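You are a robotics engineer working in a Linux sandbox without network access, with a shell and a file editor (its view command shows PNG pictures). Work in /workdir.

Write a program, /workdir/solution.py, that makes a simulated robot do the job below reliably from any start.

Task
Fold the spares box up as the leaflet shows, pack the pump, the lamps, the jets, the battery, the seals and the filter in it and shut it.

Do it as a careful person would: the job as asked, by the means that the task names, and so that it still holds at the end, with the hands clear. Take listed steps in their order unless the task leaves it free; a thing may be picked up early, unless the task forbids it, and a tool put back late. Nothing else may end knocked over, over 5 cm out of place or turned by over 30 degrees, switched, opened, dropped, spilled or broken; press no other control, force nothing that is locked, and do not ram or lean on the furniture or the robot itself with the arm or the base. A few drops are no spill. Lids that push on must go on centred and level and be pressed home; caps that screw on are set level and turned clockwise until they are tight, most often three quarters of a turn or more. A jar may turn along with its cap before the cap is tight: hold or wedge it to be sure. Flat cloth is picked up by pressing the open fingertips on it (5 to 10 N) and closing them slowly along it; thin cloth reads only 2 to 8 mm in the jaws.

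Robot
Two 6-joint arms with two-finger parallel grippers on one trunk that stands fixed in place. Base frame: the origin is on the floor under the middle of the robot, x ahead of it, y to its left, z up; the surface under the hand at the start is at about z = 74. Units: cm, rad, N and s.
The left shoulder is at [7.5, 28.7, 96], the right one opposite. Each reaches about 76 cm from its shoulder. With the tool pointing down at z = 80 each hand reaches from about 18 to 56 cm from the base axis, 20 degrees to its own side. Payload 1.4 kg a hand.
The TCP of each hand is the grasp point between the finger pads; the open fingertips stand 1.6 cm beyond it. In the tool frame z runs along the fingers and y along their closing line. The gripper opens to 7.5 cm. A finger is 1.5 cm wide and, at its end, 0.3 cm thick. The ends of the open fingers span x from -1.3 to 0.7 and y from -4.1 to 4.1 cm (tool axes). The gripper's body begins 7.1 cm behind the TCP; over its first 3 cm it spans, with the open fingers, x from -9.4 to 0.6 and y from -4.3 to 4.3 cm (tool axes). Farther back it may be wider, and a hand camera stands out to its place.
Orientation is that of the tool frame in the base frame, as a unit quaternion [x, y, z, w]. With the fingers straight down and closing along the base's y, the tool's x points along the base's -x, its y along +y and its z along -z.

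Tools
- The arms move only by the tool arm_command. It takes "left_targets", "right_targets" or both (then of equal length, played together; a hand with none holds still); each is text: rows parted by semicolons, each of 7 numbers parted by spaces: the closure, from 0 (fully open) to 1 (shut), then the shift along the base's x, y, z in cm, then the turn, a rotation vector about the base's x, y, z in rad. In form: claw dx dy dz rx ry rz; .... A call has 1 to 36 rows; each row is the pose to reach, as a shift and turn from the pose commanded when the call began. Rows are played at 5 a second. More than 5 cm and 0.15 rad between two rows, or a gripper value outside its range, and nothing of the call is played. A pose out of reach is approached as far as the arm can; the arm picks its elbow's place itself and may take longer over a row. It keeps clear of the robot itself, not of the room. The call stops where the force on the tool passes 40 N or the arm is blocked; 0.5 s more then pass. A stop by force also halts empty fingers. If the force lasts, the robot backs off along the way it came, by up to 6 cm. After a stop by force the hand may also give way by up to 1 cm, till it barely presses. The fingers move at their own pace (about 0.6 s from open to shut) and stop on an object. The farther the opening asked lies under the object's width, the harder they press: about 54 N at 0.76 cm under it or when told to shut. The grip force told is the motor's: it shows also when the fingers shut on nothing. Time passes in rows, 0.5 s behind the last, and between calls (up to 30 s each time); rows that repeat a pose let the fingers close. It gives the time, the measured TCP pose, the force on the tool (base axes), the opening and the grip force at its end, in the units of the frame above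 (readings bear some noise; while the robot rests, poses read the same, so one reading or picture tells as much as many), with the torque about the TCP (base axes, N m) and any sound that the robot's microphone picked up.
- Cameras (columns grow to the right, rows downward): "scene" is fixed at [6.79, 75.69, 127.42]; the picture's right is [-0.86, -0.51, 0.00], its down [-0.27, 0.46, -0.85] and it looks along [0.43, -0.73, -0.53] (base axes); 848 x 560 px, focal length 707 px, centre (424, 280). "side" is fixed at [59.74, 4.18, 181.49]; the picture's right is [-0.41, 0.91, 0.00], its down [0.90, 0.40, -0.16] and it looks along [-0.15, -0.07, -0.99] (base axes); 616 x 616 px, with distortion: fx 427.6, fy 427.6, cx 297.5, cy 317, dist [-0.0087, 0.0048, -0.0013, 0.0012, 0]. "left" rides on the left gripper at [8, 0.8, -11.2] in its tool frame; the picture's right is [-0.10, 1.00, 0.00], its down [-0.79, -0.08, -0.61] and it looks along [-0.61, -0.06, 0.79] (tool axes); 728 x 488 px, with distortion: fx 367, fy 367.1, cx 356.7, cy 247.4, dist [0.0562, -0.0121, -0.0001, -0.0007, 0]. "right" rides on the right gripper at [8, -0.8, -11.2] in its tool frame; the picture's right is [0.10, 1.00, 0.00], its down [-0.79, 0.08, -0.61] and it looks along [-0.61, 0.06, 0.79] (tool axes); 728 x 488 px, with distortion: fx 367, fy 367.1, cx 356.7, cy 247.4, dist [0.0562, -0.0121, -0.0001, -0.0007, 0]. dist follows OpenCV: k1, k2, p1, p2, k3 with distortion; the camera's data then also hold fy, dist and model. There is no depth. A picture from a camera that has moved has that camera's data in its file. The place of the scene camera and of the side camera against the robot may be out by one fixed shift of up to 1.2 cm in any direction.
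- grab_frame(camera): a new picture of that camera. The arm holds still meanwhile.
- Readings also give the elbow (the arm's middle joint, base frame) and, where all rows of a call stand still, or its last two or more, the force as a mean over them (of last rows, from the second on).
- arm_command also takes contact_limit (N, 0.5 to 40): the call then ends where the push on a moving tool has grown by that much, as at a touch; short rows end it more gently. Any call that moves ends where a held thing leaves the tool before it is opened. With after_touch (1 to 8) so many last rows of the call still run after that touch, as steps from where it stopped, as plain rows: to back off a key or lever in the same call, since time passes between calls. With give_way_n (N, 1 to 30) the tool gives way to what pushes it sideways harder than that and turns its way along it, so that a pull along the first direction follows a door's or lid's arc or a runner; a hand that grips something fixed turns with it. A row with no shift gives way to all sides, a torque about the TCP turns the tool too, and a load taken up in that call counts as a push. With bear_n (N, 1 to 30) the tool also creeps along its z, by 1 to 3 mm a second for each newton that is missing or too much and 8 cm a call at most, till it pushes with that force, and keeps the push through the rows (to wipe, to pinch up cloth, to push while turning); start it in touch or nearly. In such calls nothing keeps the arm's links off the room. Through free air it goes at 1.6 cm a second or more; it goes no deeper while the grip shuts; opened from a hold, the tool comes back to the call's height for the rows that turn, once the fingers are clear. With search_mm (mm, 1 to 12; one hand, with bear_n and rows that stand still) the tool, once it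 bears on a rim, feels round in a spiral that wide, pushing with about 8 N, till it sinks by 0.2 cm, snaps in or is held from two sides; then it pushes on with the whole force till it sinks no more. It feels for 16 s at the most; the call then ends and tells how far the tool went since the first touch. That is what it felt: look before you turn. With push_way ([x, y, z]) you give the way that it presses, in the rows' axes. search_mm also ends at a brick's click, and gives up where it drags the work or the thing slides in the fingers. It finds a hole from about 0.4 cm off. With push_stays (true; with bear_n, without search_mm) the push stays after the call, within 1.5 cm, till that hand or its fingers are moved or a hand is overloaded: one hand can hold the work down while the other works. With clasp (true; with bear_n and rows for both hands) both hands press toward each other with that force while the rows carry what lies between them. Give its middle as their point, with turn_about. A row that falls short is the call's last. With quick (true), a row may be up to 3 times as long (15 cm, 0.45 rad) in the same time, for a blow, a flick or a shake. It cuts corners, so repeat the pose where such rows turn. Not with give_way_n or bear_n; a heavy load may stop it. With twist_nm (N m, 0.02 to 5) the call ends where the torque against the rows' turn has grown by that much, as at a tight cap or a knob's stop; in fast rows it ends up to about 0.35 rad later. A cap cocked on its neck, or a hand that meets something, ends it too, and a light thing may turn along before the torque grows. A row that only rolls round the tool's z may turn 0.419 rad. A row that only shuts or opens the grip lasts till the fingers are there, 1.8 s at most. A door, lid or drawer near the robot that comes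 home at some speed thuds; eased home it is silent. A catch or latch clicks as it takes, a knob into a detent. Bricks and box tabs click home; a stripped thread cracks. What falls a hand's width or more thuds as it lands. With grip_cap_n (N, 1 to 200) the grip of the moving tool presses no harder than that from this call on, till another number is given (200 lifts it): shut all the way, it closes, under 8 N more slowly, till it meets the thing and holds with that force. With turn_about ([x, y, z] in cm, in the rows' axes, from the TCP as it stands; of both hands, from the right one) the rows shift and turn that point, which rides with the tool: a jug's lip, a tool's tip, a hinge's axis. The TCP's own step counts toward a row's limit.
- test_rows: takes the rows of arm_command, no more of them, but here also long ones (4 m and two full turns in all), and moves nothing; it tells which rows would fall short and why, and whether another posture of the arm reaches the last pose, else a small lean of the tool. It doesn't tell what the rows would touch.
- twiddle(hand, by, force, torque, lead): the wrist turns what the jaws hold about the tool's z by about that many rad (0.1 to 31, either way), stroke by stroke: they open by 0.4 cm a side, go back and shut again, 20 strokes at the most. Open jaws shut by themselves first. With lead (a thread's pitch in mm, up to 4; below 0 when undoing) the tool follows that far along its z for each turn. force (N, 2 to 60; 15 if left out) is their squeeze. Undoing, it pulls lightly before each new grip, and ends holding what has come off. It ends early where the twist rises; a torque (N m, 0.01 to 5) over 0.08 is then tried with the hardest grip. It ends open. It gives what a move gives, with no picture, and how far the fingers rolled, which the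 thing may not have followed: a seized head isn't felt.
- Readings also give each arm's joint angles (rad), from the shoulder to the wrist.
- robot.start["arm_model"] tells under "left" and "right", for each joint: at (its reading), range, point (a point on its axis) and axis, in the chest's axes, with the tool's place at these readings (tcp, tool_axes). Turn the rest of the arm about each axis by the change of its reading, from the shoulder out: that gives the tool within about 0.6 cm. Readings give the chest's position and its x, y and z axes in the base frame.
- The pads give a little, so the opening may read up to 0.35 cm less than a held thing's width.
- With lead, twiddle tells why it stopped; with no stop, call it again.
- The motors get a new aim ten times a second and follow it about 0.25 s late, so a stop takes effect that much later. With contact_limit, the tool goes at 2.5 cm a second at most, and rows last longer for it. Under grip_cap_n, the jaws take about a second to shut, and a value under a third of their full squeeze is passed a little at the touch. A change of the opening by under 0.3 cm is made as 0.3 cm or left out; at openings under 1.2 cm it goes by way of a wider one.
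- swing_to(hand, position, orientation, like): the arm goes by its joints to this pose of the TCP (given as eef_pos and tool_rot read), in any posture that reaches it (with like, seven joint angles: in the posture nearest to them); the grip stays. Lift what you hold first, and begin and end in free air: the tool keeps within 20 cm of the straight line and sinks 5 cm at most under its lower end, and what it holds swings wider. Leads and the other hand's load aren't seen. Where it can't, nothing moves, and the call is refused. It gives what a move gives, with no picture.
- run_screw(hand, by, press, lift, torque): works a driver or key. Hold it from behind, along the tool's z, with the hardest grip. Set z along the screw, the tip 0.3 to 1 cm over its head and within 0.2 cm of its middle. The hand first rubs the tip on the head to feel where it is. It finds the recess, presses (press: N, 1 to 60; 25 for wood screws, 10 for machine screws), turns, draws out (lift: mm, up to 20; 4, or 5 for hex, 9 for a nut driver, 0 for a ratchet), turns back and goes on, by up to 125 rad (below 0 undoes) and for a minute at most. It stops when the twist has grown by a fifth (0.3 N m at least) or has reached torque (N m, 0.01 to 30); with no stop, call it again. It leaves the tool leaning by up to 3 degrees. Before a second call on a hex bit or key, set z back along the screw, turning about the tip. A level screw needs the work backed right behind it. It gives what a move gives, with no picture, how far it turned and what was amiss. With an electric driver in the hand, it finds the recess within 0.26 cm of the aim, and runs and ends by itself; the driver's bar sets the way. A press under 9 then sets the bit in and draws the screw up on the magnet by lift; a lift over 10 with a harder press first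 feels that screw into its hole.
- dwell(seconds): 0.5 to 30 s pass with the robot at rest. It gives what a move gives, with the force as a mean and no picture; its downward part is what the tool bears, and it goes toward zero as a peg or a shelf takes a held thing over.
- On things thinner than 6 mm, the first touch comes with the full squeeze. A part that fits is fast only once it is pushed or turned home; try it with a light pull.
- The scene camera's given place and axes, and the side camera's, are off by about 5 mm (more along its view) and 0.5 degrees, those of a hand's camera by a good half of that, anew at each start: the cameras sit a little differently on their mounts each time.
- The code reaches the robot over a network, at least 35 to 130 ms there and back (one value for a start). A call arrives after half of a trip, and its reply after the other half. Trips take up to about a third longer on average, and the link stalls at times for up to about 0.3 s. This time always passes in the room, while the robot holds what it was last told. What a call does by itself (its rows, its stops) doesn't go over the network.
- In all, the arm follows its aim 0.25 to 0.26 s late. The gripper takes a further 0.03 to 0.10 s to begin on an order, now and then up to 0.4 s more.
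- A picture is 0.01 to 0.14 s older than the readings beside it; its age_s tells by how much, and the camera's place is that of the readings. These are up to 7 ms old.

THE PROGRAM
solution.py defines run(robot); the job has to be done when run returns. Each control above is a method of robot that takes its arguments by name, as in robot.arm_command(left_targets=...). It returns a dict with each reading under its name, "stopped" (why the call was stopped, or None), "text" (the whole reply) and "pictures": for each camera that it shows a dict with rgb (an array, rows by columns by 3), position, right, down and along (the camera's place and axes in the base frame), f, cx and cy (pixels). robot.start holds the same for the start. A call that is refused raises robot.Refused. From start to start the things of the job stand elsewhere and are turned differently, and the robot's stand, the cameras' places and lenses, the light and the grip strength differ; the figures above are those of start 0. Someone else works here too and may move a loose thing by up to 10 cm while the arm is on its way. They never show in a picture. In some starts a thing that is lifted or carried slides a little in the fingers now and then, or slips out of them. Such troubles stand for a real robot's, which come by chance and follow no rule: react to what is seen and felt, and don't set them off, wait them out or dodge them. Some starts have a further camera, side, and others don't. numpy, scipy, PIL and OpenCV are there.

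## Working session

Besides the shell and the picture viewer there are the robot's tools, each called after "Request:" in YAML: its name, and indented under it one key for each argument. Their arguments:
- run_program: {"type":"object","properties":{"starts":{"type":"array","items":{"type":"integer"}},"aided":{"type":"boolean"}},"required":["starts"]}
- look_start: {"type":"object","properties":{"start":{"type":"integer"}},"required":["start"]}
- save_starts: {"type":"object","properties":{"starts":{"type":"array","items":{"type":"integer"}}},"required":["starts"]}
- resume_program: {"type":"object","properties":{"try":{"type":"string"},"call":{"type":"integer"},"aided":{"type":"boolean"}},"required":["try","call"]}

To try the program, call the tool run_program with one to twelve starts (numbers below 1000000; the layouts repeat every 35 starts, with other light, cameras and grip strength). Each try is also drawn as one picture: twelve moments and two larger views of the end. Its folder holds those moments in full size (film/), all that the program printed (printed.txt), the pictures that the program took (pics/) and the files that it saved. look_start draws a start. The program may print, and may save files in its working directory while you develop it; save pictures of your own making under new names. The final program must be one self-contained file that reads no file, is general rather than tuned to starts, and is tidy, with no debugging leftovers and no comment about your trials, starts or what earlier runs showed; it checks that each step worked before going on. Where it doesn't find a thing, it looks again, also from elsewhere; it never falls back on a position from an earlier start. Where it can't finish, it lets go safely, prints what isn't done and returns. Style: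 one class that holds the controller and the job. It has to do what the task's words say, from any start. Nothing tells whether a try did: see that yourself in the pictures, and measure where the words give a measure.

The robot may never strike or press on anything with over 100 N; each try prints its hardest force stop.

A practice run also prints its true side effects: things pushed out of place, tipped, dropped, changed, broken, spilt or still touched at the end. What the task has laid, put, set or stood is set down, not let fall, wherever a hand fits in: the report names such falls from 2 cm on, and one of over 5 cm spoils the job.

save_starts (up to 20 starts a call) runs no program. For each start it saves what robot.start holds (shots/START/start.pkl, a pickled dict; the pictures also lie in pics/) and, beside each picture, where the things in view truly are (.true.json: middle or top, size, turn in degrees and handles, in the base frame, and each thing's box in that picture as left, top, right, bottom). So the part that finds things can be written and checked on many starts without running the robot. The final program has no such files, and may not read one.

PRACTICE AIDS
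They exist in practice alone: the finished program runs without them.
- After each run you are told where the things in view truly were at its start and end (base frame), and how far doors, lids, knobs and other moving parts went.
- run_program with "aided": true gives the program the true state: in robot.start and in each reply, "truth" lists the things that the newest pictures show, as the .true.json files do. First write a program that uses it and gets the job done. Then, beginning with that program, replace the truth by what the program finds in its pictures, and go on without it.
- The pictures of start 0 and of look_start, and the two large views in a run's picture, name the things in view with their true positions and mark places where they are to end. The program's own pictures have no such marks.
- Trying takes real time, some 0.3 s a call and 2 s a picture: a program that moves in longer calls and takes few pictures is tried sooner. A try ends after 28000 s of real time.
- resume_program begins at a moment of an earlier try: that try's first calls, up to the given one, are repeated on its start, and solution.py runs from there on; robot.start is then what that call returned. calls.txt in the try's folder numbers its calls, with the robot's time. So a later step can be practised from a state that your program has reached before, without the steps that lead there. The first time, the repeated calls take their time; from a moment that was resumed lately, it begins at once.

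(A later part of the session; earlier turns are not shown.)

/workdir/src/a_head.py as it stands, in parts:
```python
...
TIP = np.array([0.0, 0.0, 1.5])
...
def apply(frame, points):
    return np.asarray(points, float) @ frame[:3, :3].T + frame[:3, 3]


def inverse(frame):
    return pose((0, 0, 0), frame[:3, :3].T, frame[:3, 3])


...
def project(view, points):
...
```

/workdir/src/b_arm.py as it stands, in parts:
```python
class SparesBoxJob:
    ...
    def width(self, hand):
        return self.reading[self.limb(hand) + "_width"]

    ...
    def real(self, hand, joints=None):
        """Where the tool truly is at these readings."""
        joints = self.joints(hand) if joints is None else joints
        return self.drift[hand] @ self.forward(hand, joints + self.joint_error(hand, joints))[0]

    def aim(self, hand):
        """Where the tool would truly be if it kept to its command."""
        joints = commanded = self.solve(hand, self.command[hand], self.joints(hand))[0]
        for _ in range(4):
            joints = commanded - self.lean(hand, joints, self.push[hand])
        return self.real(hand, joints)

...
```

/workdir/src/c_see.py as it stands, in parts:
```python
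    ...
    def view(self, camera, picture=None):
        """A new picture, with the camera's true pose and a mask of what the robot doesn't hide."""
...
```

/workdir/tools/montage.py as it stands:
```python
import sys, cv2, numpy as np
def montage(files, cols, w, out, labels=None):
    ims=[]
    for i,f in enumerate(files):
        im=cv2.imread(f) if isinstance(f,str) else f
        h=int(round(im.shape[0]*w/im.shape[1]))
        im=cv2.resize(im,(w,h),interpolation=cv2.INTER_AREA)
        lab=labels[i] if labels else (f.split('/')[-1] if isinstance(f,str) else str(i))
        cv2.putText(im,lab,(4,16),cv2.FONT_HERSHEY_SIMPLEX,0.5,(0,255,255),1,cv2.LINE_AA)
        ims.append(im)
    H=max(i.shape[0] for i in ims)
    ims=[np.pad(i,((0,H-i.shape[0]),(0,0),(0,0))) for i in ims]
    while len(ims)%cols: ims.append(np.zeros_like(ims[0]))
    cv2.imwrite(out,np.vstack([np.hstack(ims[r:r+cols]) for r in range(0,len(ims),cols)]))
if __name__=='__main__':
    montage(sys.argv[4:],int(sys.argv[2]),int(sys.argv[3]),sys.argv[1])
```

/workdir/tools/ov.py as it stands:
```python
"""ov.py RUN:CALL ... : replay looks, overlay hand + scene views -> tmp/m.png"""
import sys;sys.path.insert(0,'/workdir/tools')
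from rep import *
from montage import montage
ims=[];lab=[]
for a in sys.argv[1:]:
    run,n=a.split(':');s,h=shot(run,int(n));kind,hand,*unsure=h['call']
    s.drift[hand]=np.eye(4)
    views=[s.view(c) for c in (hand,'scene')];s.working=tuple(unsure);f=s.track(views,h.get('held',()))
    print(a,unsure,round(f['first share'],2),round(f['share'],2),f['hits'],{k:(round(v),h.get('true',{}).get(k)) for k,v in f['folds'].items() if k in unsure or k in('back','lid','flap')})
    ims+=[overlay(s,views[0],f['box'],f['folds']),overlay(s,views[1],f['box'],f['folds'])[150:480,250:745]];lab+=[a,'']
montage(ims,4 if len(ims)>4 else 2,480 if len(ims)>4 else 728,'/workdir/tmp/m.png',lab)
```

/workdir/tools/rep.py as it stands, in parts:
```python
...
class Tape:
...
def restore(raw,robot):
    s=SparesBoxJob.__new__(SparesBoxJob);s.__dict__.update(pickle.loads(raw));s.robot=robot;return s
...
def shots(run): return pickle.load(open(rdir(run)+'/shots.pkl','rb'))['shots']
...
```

```bash
cd /workdir && grep -nE "^ *9(2[6-9]|[3-5][0-9]) " runs/127_start78/calls.txt | cut -c1-260; cat src/z_dev.py
```

```text
926:926 1519.7 s grab_frame
927:927 1523.4 s arm_command
928:928 1523.5 s grab_frame
929:929 1523.6 s grab_frame
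930:930 1525.1 s arm_command
931:931 1526.0 s arm_command
932:932 1527.8 s arm_command
933:933 1529.8 s arm_command
934:934 1529.9 s grab_frame
935:935 1530.1 s grab_frame
936:936 1531.8 s arm_command
937:937 1533.2 s arm_command
938:938 1535.4 s arm_command
939:939 1538.1 s arm_command
940:940 1540.1 s arm_command
941:941 1541.7 s arm_command
942:942 1543.0 s arm_command
943:943 1543.1 s grab_frame
944:944 1543.2 s grab_frame
945:945 1544.8 s arm_command
946:946 1544.9 s grab_frame
947:947 1545.0 s grab_frame
948:948 1546.9 s arm_command
949:949 1548.0 s arm_command
950:950 1549.4 s arm_command
951:951 1550.4 s arm_command
952:952 1551.6 s arm_command
953:953 1552.7 s arm_command
954:954 1553.7 s arm_command
955:955 1554.7 s arm_command
956:956 1557.0 s arm_command
957:957 1557.1 s grab_frame
958:958 1557.2 s grab_frame
959:959 1559.7 s arm_command

# ======================================================================= development only
import pickle, base64, zlib, time, traceback, sys
np.set_printoptions(precision=2, suppress=True, linewidth=200)
_dbg = open("dbg.txt", "w")
def say(*a):
    print(*[round(float(x), 2) if isinstance(x, (float, np.floating)) else x for x in a], file=_dbg, flush=True)

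KEYS = {"right side": ("side", 1), "left side": ("side", -1), "right front ear": ("front ear", 1), "left front ear": ("front ear", -1),
        "right back ear": ("back ear", 1), "left back ear": ("back ear", -1), "front wall": "front", "wall top": "top", "inner wall": "inner",
        "back wall": "back", "lid": "lid", "lid flap": "flap", "right lid wing": ("wing", 1), "left lid wing": ("wing", -1)}
def short(k):
    return k if isinstance(k, str) else {"side": "S", "front ear": "F", "back ear": "B", "wing": "W"}[k[0]] + "+-"[k[1] < 0]

class Spy:
    def __init__(s, robot, n=0):
        s._r, s.n, s.start, s.Refused, s.grabs, s.t = robot, n, robot.start, robot.Refused, 0, 0
        s.truth = {t["name"]: t for t in robot.start.get("truth", [])}
        s.fresh = set(s.truth)
    def __getattr__(s, name):
        f = getattr(s._r, name)
        def call(**kw):
            s.n += 1
            try:
                r = f(**kw)
            except s.Refused as e:
                say("REFUSED", name, e); raise
            s.t = r.get("t", s.t)
            if name == "grab_frame":
                s.grabs += 1
                s.truth.update({t["name"]: t for t in r.get("truth", [])})
                s.fresh |= {t["name"] for t in r.get("truth", [])}
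            else:
                s.fresh = set()
            for l in r["text"].split("\n"):
                if any(w in l for w in ("sound", "click", "hear", "thud", "short", "out of reach")): say("   !", s.n, l[:200])
            if r.get("stopped") and "contact_limit" not in kw: say("   ! stopped", s.n, s.where(), r["stopped"][:75].replace("the force on the tool passed its limit", "force").replace("stopped in ", ""), *[np.array(r[h + "_joint angles"])[JOINTS] for h in HANDS if h in r["stopped"][:40]])
            return r
        return call
    def where(s):
        f, names = sys._getframe(), []
        while f:
            if f.f_code.co_name not in ("call", "where", "play", "move", "move_both", "logged"): names.append(f.f_code.co_name)
            f = f.f_back
        return "<".join(names[:3])

def traced(name):
    def logged(s, *a, **k):
        say(f" {s.robot.n} t={s.robot.t:.0f} {name}", *[short(x) for x in a if isinstance(x, (str, tuple)) and isinstance(x[0], str)])
        return getattr(SparesBoxJob, name)(s, *a, **k)
    return logged

class Dev(SparesBoxJob):
    SKIP = ("robot", "shots")
    def __init__(s, robot, state=None):
        s.done = 0
        if state is None:
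            super().__init__(Spy(robot))
        else:
            d = pickle.loads(zlib.decompress(base64.b64decode(state)))
            s.robot = Spy(robot, d.pop("_n")); s.working = (); s.locked = (); s.__dict__.update(d)
            if s.done > 6:
                s.locked = [name for name in CREASES if _lineage(name)[-1] != "back" and name[0] != "back ear"]
                s.folds.update(dict.fromkeys(s.locked, 90.0))
        s.shots = []
    def state(s):
        d = {k: v for k, v in s.__dict__.items() if k not in s.SKIP}
        d["reading"] = {k: v for k, v in s.reading.items() if k not in ("pictures", "truth")}
        d["_n"] = s.robot.n
        return pickle.dumps(d)
    def ck(s, name):
        open(f"ck_{name}.pkl", "wb").write(s.state())
    def true_box(s):
        b = s.robot.truth["spares box"]
        f = pose((*b["centre"][:2], TABLE), rot("z", b["yaw"]))
        return f if s.mirror > 0 else s.mirrored(f) @ pose(rotation=rot("z", 180))
    def true_folds(s, fresh=True):
        d = {KEYS[k[11:]]: t["now"] for k, t in s.robot.truth.items() if "now" in t and (k in s.robot.fresh or not fresh)}
        return {k if isinstance(k, str) else (k[0], k[1] * s.mirror): v for k, v in d.items()}
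    def angles(s):
        return " ".join(f"{short(k)}={v:.0f}" for k, v in s.true_folds().items() if abs(v) > 0.5)
    def tell(s, hand, tag="", point=TIP):
        if tag.endswith("!"): s.pic(hand)
        back = inverse(s.box); at = apply(back @ s.real(hand), point)
        v = lambda a, d=1: ",".join(f"{x:.{d}f}" for x in a)
        say(f"    {s.robot.n}", tag, hand[0], v(at), "lag", v(apply(back @ s.aim(hand), point) - at),
            "F", v(back[:3, :3] @ (np.array(s.reading[s.limb(hand) + "_contact_force"]) * (1, s.mirror, 1)), 0), "w", s.width(hand), "|", s.angles())
    verbose = ()
    def play(s, rows, **options):
        r = super().play(rows, **options)
        f, names = sys._getframe(), []
        while f:
            if f.f_code.co_name not in ("play", "move", "move_both", "logged"): names.append((f.f_code.co_name, f.f_lineno))
            f = f.f_back
        if names[0][0] in s.verbose:
            s.pic(s.eye or list(rows)[0])
            for hand in rows: s.tell(hand, "%s:%d" % names[0])
        return r
    eye = None
    def pic(s, camera):
        return s.robot.grab_frame(camera=s.limb(camera))
    def track(s, views, held=()):
        s.fit = super().track(views, held)
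        if s.fit["share"] < 0.5: say("    weak fit", s.fit["share"], s.fit["hits"])
        return s.fit
    def look(s, hand, held=()):
        unsure = s.working
        shot = {"n": s.robot.n, "grab": s.robot.grabs, "call": ("look", hand, *unsure), "held": held, "state": s.state()}
        s.shots.append(shot); c = time.process_time()
        views = super().look(hand, held)
        line = f"  {shot['n']} look {hand[0]} ({s.box[0,3]:.1f},{s.box[1,3]:.1f},{heading(s.box):.0f}) sh {s.fit['first share']:.2f},{s.fit['share']:.2f}/{s.fit['hits']}"
        tip = apply(s.real(hand), TIP); d = tip - apply(inverse(s.drift[hand]), tip)
        line += f" dr {d[0]:.1f},{d[1]:.1f},{d[2]:.1f}"
        true = s.true_folds(); shot["true"] = true
        if "spares box" in s.robot.fresh:
            e = gap(s.box, s.true_box()); shot["true box"] = s.true_box()
            line += f" err {e[0]:.1f},{e[1]:.1f},{np.degrees(e[5]):.1f}"
        names = [k for k in CREASES if k in unsure or abs(true.get(k, s.folds[k]) - s.folds[k]) > 4 or (k in ("top", "inner") and "front" in unsure) or (k == "lid" and "back" in unsure)]
        say(line, *[f"{short(k)}={s.folds[k]:.0f}" + (f"({true[k]:.0f})" if k in true else "") for k in names], f"cpu {time.process_time() - c:.1f}" * (time.process_time() - c > 4))
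        return views
    def carton_error(s, name):
        c, t = s.cartons[name], s.robot.truth.get(name)
        text = f"{name}({c['pose'][0,3]:.1f},{c['pose'][1,3]:.1f}) m{c['misfit']:.2f}" + " edge" * (c["size"] != CARTONS[name][0])
        if t and name in s.robot.fresh:
            text += f" e({c['pose'][0,3] - t['centre'][0]:.1f},{c['pose'][1,3] - s.mirror * t['centre'][1]:.1f},{wrap(heading(c['pose']) - s.mirror * t['yaw'], 180):.0f})"
        return text
    def note_cartons(s, views, names=CARTONS):
        s.shots.append({"n": s.robot.n, "grab": s.robot.grabs - len(views), "call": ("note", [v["camera"] for v in views], list(names)), "state": s.state()})
        seen = super().note_cartons(views, names)
        say(f"  {s.robot.n} see", *[s.carton_error(n) if n in seen else n + "?" for n in names])
        return seen
    def calibrate(s, sightings):
        r = super().calibrate(sightings)
        say("  calib", len(sightings), "res", np.linalg.norm(r, axis=1).round(1), "lens", *[s.lens_error[h][:3, 3] for h in HANDS])
        return r
    def find_table(s, views):
        r = super().find_table(views); say("  table", np.array(r), "mirror", s.mirror, "box", s.box[:2, 3], heading(s.box)); return r
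    def close_in(s, name, into_box):
        p = super().close_in(name, into_box)
        say(f"  plan {name} {p['hand']} lean {np.degrees(np.arccos(min(1, -p['grip'][2, 2]))):.0f} span {p['span']:.1f} open {p['opening']:.1f} goal", p["goal"][:2, 3], "in" * s.in_box(p["goal"]))
        return p
    def steps(s):
        for k, (title, step) in enumerate(super().steps()):
            if k >= s.done:
                if k >= s.last: return
                s.done = k; s.ck(k); say(f"== {k} {title} call {s.robot.n} t {s.robot.t:.0f}")
                yield title, step
    last = 99
    def withdraw(s):
        if sys.exc_info()[1]: say("  ! withdraw:", sys.exc_info()[1])
        super().withdraw()
    def exp(s):
        for title, step in s.steps():
            s.attempt(step)
        s.done += 1; s.ck(s.done); say(f"== {s.done} end call {s.robot.n} t {s.robot.t:.0f}")
        if s.last == 99: s.withdraw()
for _n in ("pry", "bend", "tilt", "roll_front", "slide", "carry", "lift_lid", "push_back_up", "lower_lid", "search"):
    setattr(Dev, _n, traced(_n))
```

```bash
cd /workdir && for r in runs/1[01]*_start* runs/12*_start*; do f=$r/dbg.txt; [ -f $f ] || f=$(ls $r/*/dbg.txt 2>/dev/null | head -1); [ -f "$f" ] || continue; o=$(awk '/^== 20/{f=1} f' $f | grep -E " lid=" | sed -E 's/.* (lid=[-0-9()]+)( flap=[-0-9()]+)?.*/\1\2/' | head -4 | tr '\n' '|'); [ -n "$o" ] && echo "$r $o"; done
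```

```text
runs/100_start8 lid=71(73)|lid=56(60)|lid=88|lid=88|
runs/102_start14 lid=78(76)|lid=70(63)|lid=55(54) flap=85(26)|lid=55(54) flap=25(26)|
runs/102_start15 lid=64(63)|lid=92(95)|
runs/102_start2 lid=66(64)|lid=91(95)|
runs/102_start21 lid=62(64)|lid=91(95)|
runs/102_start31 lid=4(0)|lid=62(63)|lid=80(95)|
runs/102_start32 lid=65(64)|lid=90(95)|
runs/102_start5 lid=65(64)|lid=91(95)|
runs/102_start6 lid=64(64)|lid=86(95)|
runs/102_start7 lid=64(64)|lid=84(95)|
runs/102_start9 lid=66(65)|lid=92(95)|
runs/110_start12 lid=62(62)|lid=80(84) flap=90(92)|lid=89(95)|
runs/110_start17 lid=65(63)|lid=82(85) flap=89(92)|lid=93(95)|
runs/110_start19 lid=63(63)|lid=82(84) flap=123(92)|lid=84(95)|
runs/110_start24 lid=66(63)|lid=85(86) flap=90(92)|lid=93(95)|
runs/110_start25 lid=78(77) flap=62(56)|lid=71(70)|lid=81(85) flap=89(92)|lid=92(95)|
runs/110_start27 lid=65(63)|lid=82(85) flap=90(92)|lid=93(95)|
runs/110_start28 lid=64(62)|lid=81(84) flap=90(92)|lid=90(95)|
runs/110_start29 lid=64(62)|lid=82(85) flap=89(92)|lid=93(95)|
runs/110_start30 lid=40(40)|lid=23(22)|lid=26(22) flap=56(58)|lid=23 flap=56(58)|
runs/110_start33 lid=63(62)|lid=82(85) flap=90(92)|lid=79(95)|
runs/123_start36 lid=65(63)|lid=83(84) flap=123(92)|lid=92(95)|
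runs/123_start47 lid=63(62)|lid=90(83) flap=62(93)|lid=84(83) flap=62(93)|lid=94(95)|
runs/123_start53 lid=63(62)|lid=81(84) flap=89(92)|lid=90(95)|
runs/123_start54 lid=62(62)|lid=80(84) flap=122(92)|lid=91(95)|
runs/123_start58 lid=64(63)|lid=80(84) flap=90(92)|lid=93(95)|
runs/123_start60 lid=70(68)|lid=83(84) flap=90(92)|lid=93(95)|
runs/123_start65 lid=63(62)|lid=80(84) flap=90(92)|lid=91(95)|
runs/123_start67 lid=65(63)|lid=83(86) flap=89(92)|lid=92(95)|
runs/123_start68 lid=62(62)|lid=80(84) flap=123(92)|lid=89(95)|
runs/127_start102 lid=65(63)|lid=83(85) flap=90(92)|lid=93(95)|
runs/127_start70 lid=61(62)|lid=81(85) flap=90(92)|lid=91(95)|
runs/127_start72 lid=63(61)|lid=82(84) flap=90(92)|lid=92(95)|
runs/127_start73 lid=74(73) flap=62(56)|lid=69(66) flap=61(56)|lid=90(95) flap=119(85)|lid=94(95)|
runs/127_start74 lid=63(62)|lid=81(84) flap=123(92)|lid=93(95)|
runs/127_start75 lid=64(63)|lid=82(84) flap=90(92)|lid=93(95)|
runs/127_start76 lid=66(63) flap=63(59)|lid=83(86) flap=90(92)|lid=93(95)|
runs/127_start77 lid=63(62)|lid=82(84) flap=89(92)|lid=84(95)|
runs/127_start78 lid=82(81)|lid=78(76)|lid=86(84) flap=90(49)|lid=55(54) flap=85(31)|
runs/127_start79 lid=66(64)|lid=83(86) flap=89(92)|lid=92(95)|
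runs/127_start80 lid=65(63)|lid=83(85) flap=90(92)|lid=92(95)|
runs/127_start86 lid=63(62)|lid=81(84) flap=89(92)|lid=89(95)|
```

```bash
cd /workdir && python3 tools/ov.py 127.78:933 127.78:942 127.78:945 127.78:956 && ls runs/127_start78
```

```text
127.78:933 [] 0.71 0.72 226 {'back': (42, None), 'lid': (-2, 0.1), 'flap': (61, 59.8)}
127.78:942 ['lid'] 0.81 0.83 196 {'back': (90, 90.5), 'lid': (82, 80.7), 'flap': (60, 56.3)}
127.78:945 ['lid'] 0.75 0.81 157 {'back': (90, 90.5), 'lid': (78, 76.1), 'flap': (60, 56.3)}
127.78:956 ['lid', 'flap'] 0.69 0.79 177 {'back': (90, 90.5), 'lid': (86, 84.4), 'flap': (90, 49.0)}
calls.txt
ck_0.pkl
ck_1.pkl
ck_10.pkl
ck_11.pkl
ck_12.pkl
ck_13.pkl
ck_14.pkl
ck_15.pkl
ck_16.pkl
ck_17.pkl
ck_18.pkl
ck_19.pkl
ck_2.pkl
ck_20.pkl
ck_3.pkl
ck_4.pkl
ck_5.pkl
ck_6.pkl
ck_7.pkl
ck_8.pkl
ck_9.pkl
ck_end.pkl
dbg.txt
film
film.png
pics
printed.txt
shots.pkl
solution.py
```

View /workdir/tmp/m.png

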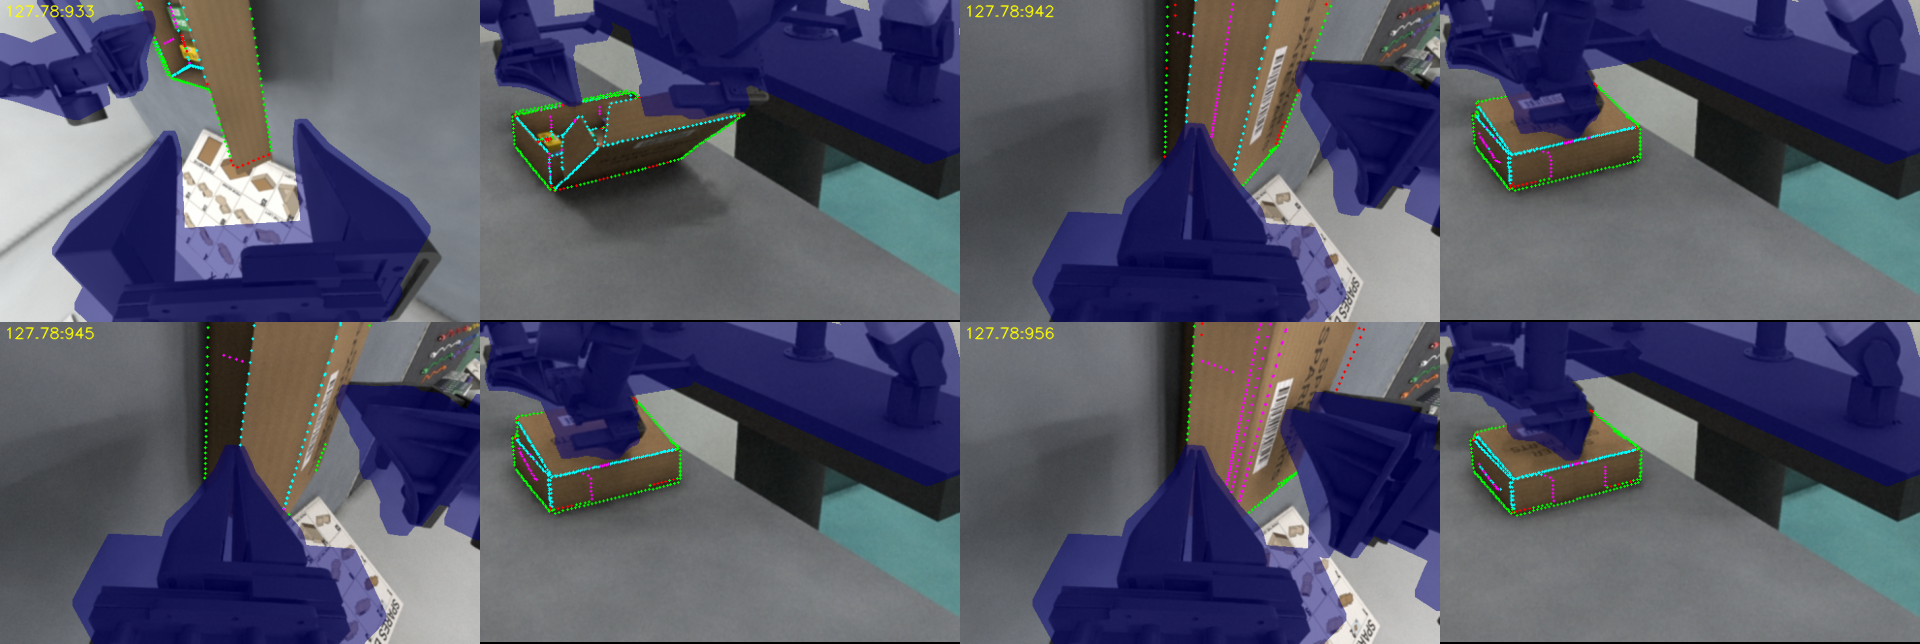

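```bash
cd /workdir && cat tools/ov.py tools/rep.py | head -90; cat src/b_arm.py | sed -n 1,200p
```

```text
"""ov.py RUN:CALL ... : replay looks, overlay hand + scene views -> tmp/m.png"""
import sys;sys.path.insert(0,'/workdir/tools')
from rep import *
from montage import montage
ims=[];lab=[]
for a in sys.argv[1:]:
    run,n=a.split(':');s,h=shot(run,int(n));kind,hand,*unsure=h['call']
    s.drift[hand]=np.eye(4)
    views=[s.view(c) for c in (hand,'scene')];s.working=tuple(unsure);f=s.track(views,h.get('held',()))
    print(a,unsure,round(f['first share'],2),round(f['share'],2),f['hits'],{k:(round(v),h.get('true',{}).get(k)) for k,v in f['folds'].items() if k in unsure or k in('back','lid','flap')})
    ims+=[overlay(s,views[0],f['box'],f['folds']),overlay(s,views[1],f['box'],f['folds'])[150:480,250:745]];lab+=[a,'']
montage(ims,4 if len(ims)>4 else 2,480 if len(ims)>4 else 728,'/workdir/tmp/m.png',lab)
"""replay helpers: load(run, ck) -> job ; shot(run, n) -> job ready to repeat the look at call n"""
import sys,os,json,glob,pickle,numpy as np,cv2
from PIL import Image
os.chdir('/workdir/tmp')
np.set_printoptions(precision=2,suppress=True,linewidth=200)
exec(''.join(open(f).read() for f in sorted(glob.glob('/workdir/src/[a-h]_*.py'))))
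def rdir(run):
    n,_,st=str(run).partition('.');return glob.glob('/workdir/runs/%03d_start%s'%(int(n),st or '*'))[0]
class Tape:
    class Refused(Exception): pass
    def __init__(s,run,k=0):
        R=rdir(run);n=pickle.load(open(R+'/shots.pkl','rb'))['grabs']
        F=sorted(glob.glob(R+'/pics/*.png'),key=lambda f:int(f.split('/')[-1].split('_')[0]))
        s.files=F[len(F)-n:];s.k=k
        st=int(R.split('start')[-1]);p=f'/workdir/shots/{st}/start.pkl'
        if os.path.exists(p): s.start=pickle.load(open(p,'rb'))
    def grab_frame(s,camera):
        f=s.files[s.k];s.k+=1;assert f.endswith(camera+'.png'),(f,camera)
        d=json.load(open(f[:-4]+'.json'));d['rgb']=np.array(Image.open(f).convert('RGB'));return {'pictures':{camera:d}}
    def arm_command(s,**k): raise RuntimeError('would move')
def restore(raw,robot):
    s=SparesBoxJob.__new__(SparesBoxJob);s.__dict__.update(pickle.loads(raw));s.robot=robot;return s
def load(run,ck='end'): return restore(open(f'{rdir(run)}/ck_{ck}.pkl','rb').read(),Tape(run))
def shots(run): return pickle.load(open(rdir(run)+'/shots.pkl','rb'))['shots']
def shot(run,n):
    h=[h for h in shots(run) if h['n']==n][0]
    return restore(h['state'],Tape(run,h['grab'])),h
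def overlay(s,v,box,folds):
    im=v['rgb'][...,::-1].astype(np.uint8).copy()
    im[v['clear']<0.5]=im[v['clear']<0.5]//2+np.array([60,0,0],np.uint8)
    e=s.outline(v,box,folds)
    if len(e['pixels']):
        st,_=s.edge_strength(v,e,2);st=st.max(1)
        for p,f,k in zip(e['pixels'],e['free'],st):
            cv2.circle(im,(int(round(p[0])),int(round(p[1]))),2 if v['camera'] in HANDS else 1,((0,255,0) if k>0.2 else (0,0,255)) if f else ((255,255,0) if k>0.13 else (255,0,255)),-1)
    return im
def side_by_side(ims,name='m'):
    h=max(i.shape[0] for i in ims)
    cv2.imwrite(f'/workdir/tmp/{name}.png',np.hstack([cv2.copyMakeBorder(i,0,h-i.shape[0],0,0,0) for i in ims]))
if __name__=='__main__':
    s,h=shot(sys.argv[1],int(sys.argv[2]));kind,hand,*unsure=h['call']
    s.drift[hand]=np.eye(4);views=[s.view(c) for c in (hand,'scene')]
    s.working=tuple(unsure);f=s.track(views);print(unsure,f['share'],f['hits'],f['box'][:2,3],heading(f['box']),'true',h.get('true box',np.eye(4))[:2,3])
    print({k:(round(s.folds[k]),round(v),h.get('true',{}).get(k)) for k,v in f['folds'].items() if abs(v)>3 or k in unsure})
    side_by_side([overlay(s,v,f['box'],f['folds']) for v in views])


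class SparesBoxJob:
    """The controller of both arms, their cameras, and the job."""

    def __init__(self, robot):
        self.robot = robot
        self.reading = robot.start
        self.fixed = [name for name in ("scene", "side") if name in robot.start["pictures"]]
        self.mirror = 1
        self.model_arms()
        self.command = {hand: self.chain[hand]["tool"] for hand in HANDS}
        self.closure = {hand: 1 - self.width(hand) / OPENING for hand in HANDS}
        self.push = {hand: np.zeros(6) for hand in HANDS}
        self.arm_error = {hand: np.zeros(9) for hand in HANDS}
        self.lens_error = {name: np.eye(4) for name in (*HANDS, *self.fixed)}
        self.drift = {hand: np.eye(4) for hand in HANDS}
        self.box = np.eye(4)
        self.folds = dict.fromkeys(CREASES, 0.0)
        self.working = self.locked = ()
        self.watcher = None
        self.table = None
        self.cartons = {}
        self.clicks = 0

    # ---------------------------------------------------------------- the robot, and its mirror image

    def mirrored(self, frame):
        flip = np.diag([1, self.mirror, 1, 1.0])
        return flip @ frame @ flip

    def limb(self, name):
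        """The robot's own name for a hand or a camera."""
        return name if self.mirror > 0 else OTHER.get(name, name)

    def swap_sides(self):
        """Go on in the mirror image of the room, in which the lid lies to the left."""
        self.mirror = -1
        self.model_arms()
        self.command = {hand: self.mirrored(self.command[self.limb(hand)]) for hand in HANDS}
        self.closure = {hand: self.closure[self.limb(hand)] for hand in HANDS}
        self.box = self.mirrored(self.box) @ pose(rotation=rot("z", 180))

    def model_arms(self):
        start, flip = self.robot.start, np.array([1, self.mirror, 1])
        chest = pose(start["chest position"], rotation_of(start["chest axes"]))
        self.chain, self.mount = {}, {}
        for hand in HANDS:
            model = start["arm_model"][self.limb(hand)]
            axes = np.array(model["axis"])[JOINTS] @ chest[:3, :3].T * flip * self.mirror
            self.chain[hand] = {
                "at": np.array(model["at"])[JOINTS],
                "range": np.array(model["range"])[JOINTS],
                "points": apply(chest, np.array(model["point"])[JOINTS]) * flip,
                "axes": axes / np.linalg.norm(axes, axis=1)[:, None],
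                "tool": self.mirrored(chest @ pose(model["tcp"], rotation_of(model["tool_axes"]))),
                "sense": 1 if self.limb(hand) == "right" else -1,
            }
            self.mount[hand] = inverse(self.chain[hand]["tool"]) @ self.camera_pose(start["pictures"][self.limb(hand)])

    def joints(self, hand):
        return np.array(self.reading[self.limb(hand) + "_joint angles"])[JOINTS]

    def width(self, hand):
        return self.reading[self.limb(hand) + "_width"]

    def take(self, reading):
        self.reading = reading
        self.clicks += reading["text"].count("click")

    def rest(self, seconds):
        self.take(self.robot.dwell(seconds=seconds))

    # ---------------------------------------------------------------- kinematics

    def forward(self, hand, joints):
        """The tool's pose, and a point and the axis of each joint."""
        chain, frame, points, axes = self.chain[hand], np.eye(4), [], []
        for point, axis, angle in zip(chain["points"], chain["axes"], joints - chain["at"]):
            points.append(apply(frame, point))
            axes.append(frame[:3, :3] @ axis)
            frame = frame @ pose(point, spin(axis * angle), point)
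        return frame @ chain["tool"], np.array(points), np.array(axes)

    def solve(self, hand, target, joints, error=0.0, limits=None):
        """Joint angles that come nearest to a pose, and by how much they miss it."""
        weights, (low, high) = np.array([1, 1, 1, 20, 20, 20.0]), limits or self.chain[hand]["range"].T
        for _ in range(40):
            tool, points, axes = self.forward(hand, joints + error)
            miss = gap(target, tool) * weights
            if np.linalg.norm(miss) < 2e-3:
                break
            slope = np.vstack([np.cross(axes, tool[:3, 3] - points).T, axes.T]) * weights[:, None]
            for _ in range(3):
                step = np.linalg.solve(slope.T @ slope + 0.5 * np.eye(6), slope.T @ miss)
                barred = ((joints <= low) & (step < 0)) | ((joints >= high) & (step > 0))
                if not barred.any():
                    break
                slope *= ~barred
            before = joints
            joints = np.clip(joints + step / max(1.0, abs(step).max() / 0.3), low, high)
            if abs(joints - before).max() < 1e-4:
                break
        return joints, np.linalg.norm(miss)

    def joint_error(self, hand, joints, error=None):
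        """How far the links stand from the motors' readings: a fixed offset and a sag under their weight."""
        error = self.arm_error[hand] if error is None else error
        tool, points, axes = self.forward(hand, joints)
        masses = np.array([points[2], points[3], apply(tool, (-4, 0, -12))])
        result = error[:6].copy()
        for k in (1, 2, 3):
            result[k] += error[5 + k] * np.cross(masses[k - 1:] - points[k], (0, 0, -0.01)).sum(0) @ axes[k]
        return result

    def real(self, hand, joints=None):
        """Where the tool truly is at these readings."""
        joints = self.joints(hand) if joints is None else joints
        return self.drift[hand] @ self.forward(hand, joints + self.joint_error(hand, joints))[0]

    def aim(self, hand):
        """Where the tool would truly be if it kept to its command."""
        joints = commanded = self.solve(hand, self.command[hand], self.joints(hand))[0]
        for _ in range(4):
            joints = commanded - self.lean(hand, joints, self.push[hand])
        return self.real(hand, joints)

    def lean(self, hand, joints, force):
        """How far the joints give way under a force that the fingertips exert."""
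        tool, points, axes = self.forward(hand, joints)
        return ((np.cross(apply(tool, TIP) - points, force[:3]) + force[3:]) * axes).sum(1) / STIFFNESS

    def bearable(self, hand, joints, force):
        """As much of a force as the arm can exert before it trails its command so far that it counts as blocked."""
        trail = gap(self.forward(hand, joints + self.lean(hand, joints, force))[0], self.forward(hand, joints)[0])
        return force / max(1.0, np.linalg.norm(trail[:3]) / 9.0)

    def motor_angles(self, hand, target, joints, spare=0.01):
        """Readings that bring the tool truly nearest to target, with spare left to each joint's ends, and their miss."""
        low, high = self.chain[hand]["range"].T
        limits = np.maximum(low + spare, (-9, -9, 0.36 + 3 * spare, -9, -9, -9)), high - spare
        for _ in range(2):
            joints, miss = self.solve(hand, inverse(self.drift[hand]) @ target, joints, self.joint_error(hand, joints), limits)
            if miss > 6:
                break
        return joints, miss

    def posture(self, hand, target, spare=0.01):
        return self.motor_angles(hand, target, np.array([0.3 * self.chain[hand]["sense"], 0.7, 1.4, 0.8, 1.57, 0.0]), spare)

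    def reaches(self, hand, target, room=0.6):
        """Whether the arm can take up a pose, clear of the chest and with so much room under the lumps that stand for the gripper."""
        body = apply(target, BODY)
        if ((body[:, 0] < 17.8) & (abs(body[:, 1]) < 42) & (body[:, 2] > 82.5) & (body[:, 2] < 94)).any():
            return False
        return apply(target, HOUSING)[:, 2].min() > TABLE + room and self.posture(hand, target, 0.045)[1] < 0.05

    def bearing(self, hand, point):
        """The direction in which an arm reaches out to a point."""
        x, y = (np.asarray(point) - self.chain[hand]["points"][0])[:2]
        return np.degrees(np.arctan2(y, x))

    def hover(self, hand, target, rise):
        """The pose so much higher, or None: leaning, turned, drawn in or moved off the chest as far as the arm's reach asks."""
        tip = apply(target, TIP) + (0, 0, rise)
        outward = rot("z", self.bearing(hand, tip))[:, 0]
        leans = (0, 4, 8, 12, 17, 23, 30, 40, -8, -16)
        options = [(turn, lean, -back * outward) for turn in (0, 8, -8) for lean in leans for back in (0, 0.2 * rise)]
        options += [(0, lean, (ahead, 0, 0)) for ahead in (1, 2, 3, 4.5) if ahead < 0.65 * rise for lean in (0, -8, 8)]
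        for turn, lean, shift in options:
            rotation = spin(np.radians(lean) * np.cross(outward, (0, 0, 1))) @ rot("z", turn) @ target[:3, :3]
            if self.reaches(hand, pose(tip + shift, rotation, TIP)):
                return pose(tip + shift, rotation, TIP)
        return None

    def above(self, hand, target, rise):
        result = self.hover(hand, target, rise)
        if result is None:
            raise Unfinished(f"the {hand} hand can't get above {np.round(target[:3, 3])}")
        return result

    # ---------------------------------------------------------------- motion

    def rows(self, hand, path, step, elbow_pace=np.inf):
        """Commands and closures along a path of true poses.

        A number in the path sets the closure. A pose may be paired with a force that the fingertips
        are to exert there: the soft joints are then aimed that much beyond it. In one row the elbow
        turns by no more than elbow_pace times its bend: a nearly straight arm sways when it is hurried."""
        here, closure, push = self.aim(hand), self.closure[hand], self.push[hand]
        joints = self.solve(hand, self.command[hand], self.joints(hand))[0]
        joints = joints - self.lean(hand, joints, push)
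        rows, command = [], self.command[hand]
        for entry in path:
            if np.isscalar(entry):
                closure = entry
                continue
            target, force = (entry[0], np.r_[entry[1], 0, 0, 0][:6]) if isinstance(entry, tuple) else (entry, np.zeros(6))
            change = np.linalg.norm((force - push) / (1, 1, 1, 24, 24, 24))
            way = self.way(hand, here, joints, target, step, change)
```

```bash
cd /workdir && cat > tmp/u1.py <<'EOF'
import sys;sys.path.insert(0,'/workdir/tools')
from rep import *
from montage import montage
import re
ims=[];lab=[]
for r in ['127.78','127.73','110.25','123.60','127.70','127.72','127.74','127.75','127.76','127.77','127.79','127.80','127.86','127.102','123.36','123.53']:
    H=[h for h in shots(r) if h['call'][0]=='look' and h['call'][2:]==('lid',)]
    for h in H[:2 if r in('127.78','127.73','110.25') else 1]:
        s=restore(h['state'],Tape(r,h['grab']))
        T=inverse(s.box)@s.real('left');A=inverse(s.box)@s.aim('left');w=s.width('left')
        L=np.radians(h['true']['lid']);d=np.array([0,-np.sin(L),np.cos(L)]);nrm=np.array([0,np.cos(L),np.sin(L)])
        o=[]
        for sg in (1,-1):
            p=apply(T,TIP+(0,sg*(w/2+0.15),0.1))-(0,8.15,5.38);o+=[p@d,p@nrm]
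        roll=np.degrees(np.arctan2(-T[1,2],-T[2,2]));ra=np.degrees(np.arctan2(-A[1,2],-A[2,2]))
        print(r,h['n'],'lid',round(h['true']['lid']),'low u,h up u,h',np.array(o),'roll',round(roll,1),'aim',round(ra,1),'x',T[0,3].round(1),'lag',(apply(A,TIP)-apply(T,TIP)),'mirror',s.mirror)
        if len(ims)<6 and r in('127.78','127.73','127.70','127.72'):
            s.view('right');v=s.view('scene');c=project(v,apply(s.box,np.array([[0,4,8.]])))[0] if 'project' in globals() else None
            im=v['rgb'][...,::-1].astype(np.uint8);
            x,y=(int(c[0][0]),int(c[0][1])) if np.ndim(c)>1 else (int(c[0]),int(c[1]))
            ims.append(cv2.resize(im[y-90:y+70,x-110:x+110],None,fx=3,fy=3,interpolation=cv2.INTER_CUBIC));lab.append(f"{r}:{h['n']}")
montage(ims,3,640,'/workdir/tmp/m.png',lab)
EOF
grep -n "def project" src/*.py; python3 tmp/u1.py
```

```text
src/a_head.py:238:def project(view, points):
127.78 942 lid 81 low u,h up u,h [ 1.59 -0.02  8.78  2.45] roll 28.2 aim 28.0 x -0.1 lag [0.1  0.36 0.56] mirror 1
127.78 945 lid 76 low u,h up u,h [1.47 0.05 8.65 2.55] roll 33.1 aim 33.0 x -0.1 lag [0.06 0.27 0.51] mirror 1
127.73 682 lid 73 low u,h up u,h [1.43 0.1  8.94 1.52] roll 27.9 aim 28.0 x 0.3 lag [-0.28  0.15  0.28] mirror 1
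127.73 685 lid 66 low u,h up u,h [1.49 0.15 9.03 1.22] roll 32.6 aim 33.0 x 0.2 lag [-0.21  0.18  0.18] mirror 1
110.25 610 lid 77 low u,h up u,h [1.61 0.22 8.96 2.18] roll 28.1 aim 28.0 x 0.3 lag [-0.32  0.31  0.23] mirror 1
110.25 613 lid 70 low u,h up u,h [1.59 0.2  8.98 2.  ] roll 33.3 aim 33.0 x 0.3 lag [-0.33  0.29  0.17] mirror 1
123.60 624 lid 68 low u,h up u,h [1.58 0.17 9.13 1.02] roll 28.2 aim 28.0 x 0.2 lag [-0.17  0.19  0.05] mirror 1
127.70 654 lid 62 low u,h up u,h [1.55 0.2  9.15 0.12] roll 27.7 aim 28.0 x 0.1 lag [-0.12  0.08 -0.09] mirror 1
127.72 664 lid 61 low u,h up u,h [1.65 0.35 9.26 0.35] roll 28.6 aim 28.0 x 0.4 lag [-0.38  0.06 -0.32] mirror 1
127.74 641 lid 62 low u,h up u,h [1.74 0.33 9.34 0.36] roll 28.2 aim 28.0 x 0.1 lag [-0.14  0.17 -0.31] mirror 1
127.75 638 lid 63 low u,h up u,h [1.54 0.4  9.15 0.49] roll 27.8 aim 28.0 x 0.3 lag [-0.3  -0.   -0.24] mirror 1
127.76 652 lid 63 low u,h up u,h [1.27 0.47 8.88 0.5 ] roll 27.6 aim 28.0 x 0.2 lag [-0.19 -0.27 -0.17] mirror 1
127.77 688 lid 62 low u,h up u,h [1.48 0.26 9.11 0.27] roll 27.9 aim 28.0 x 0.1 lag [-0.08 -0.   -0.12] mirror 1
127.79 685 lid 64 low u,h up u,h [1.06 0.17 8.63 0.32] roll 27.1 aim 28.0 x 0.0 lag [-0.04 -0.31  0.25] mirror 1
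127.80 839 lid 63 low u,h up u,h [1.44 0.14 9.03 0.2 ] roll 27.6 aim 28.0 x -0.1 lag [0.06 0.02 0.06] mirror 1
127.86 708 lid 62 low u,h up u,h [1.66 0.17 9.26 0.15] roll 27.5 aim 28.0 x 0.3 lag [-0.25  0.21 -0.08] mirror 1
127.102 757 lid 63 low u,h up u,h [1.46 0.44 9.03 0.57] roll 27.9 aim 28.0 x 0.2 lag [-0.17 -0.11 -0.23] mirror 1
123.36 655 lid 63 low u,h up u,h [1.89 0.44 9.47 0.53] roll 27.4 aim 28.0 x 0.2 lag [-0.23  0.3  -0.39] mirror 1
123.53 648 lid 62 low u,h up u,h [1.37 0.29 8.93 0.29] roll 27.7 aim 28.0 x 0.1 lag [-0.09 -0.13 -0.06] mirror 1
```

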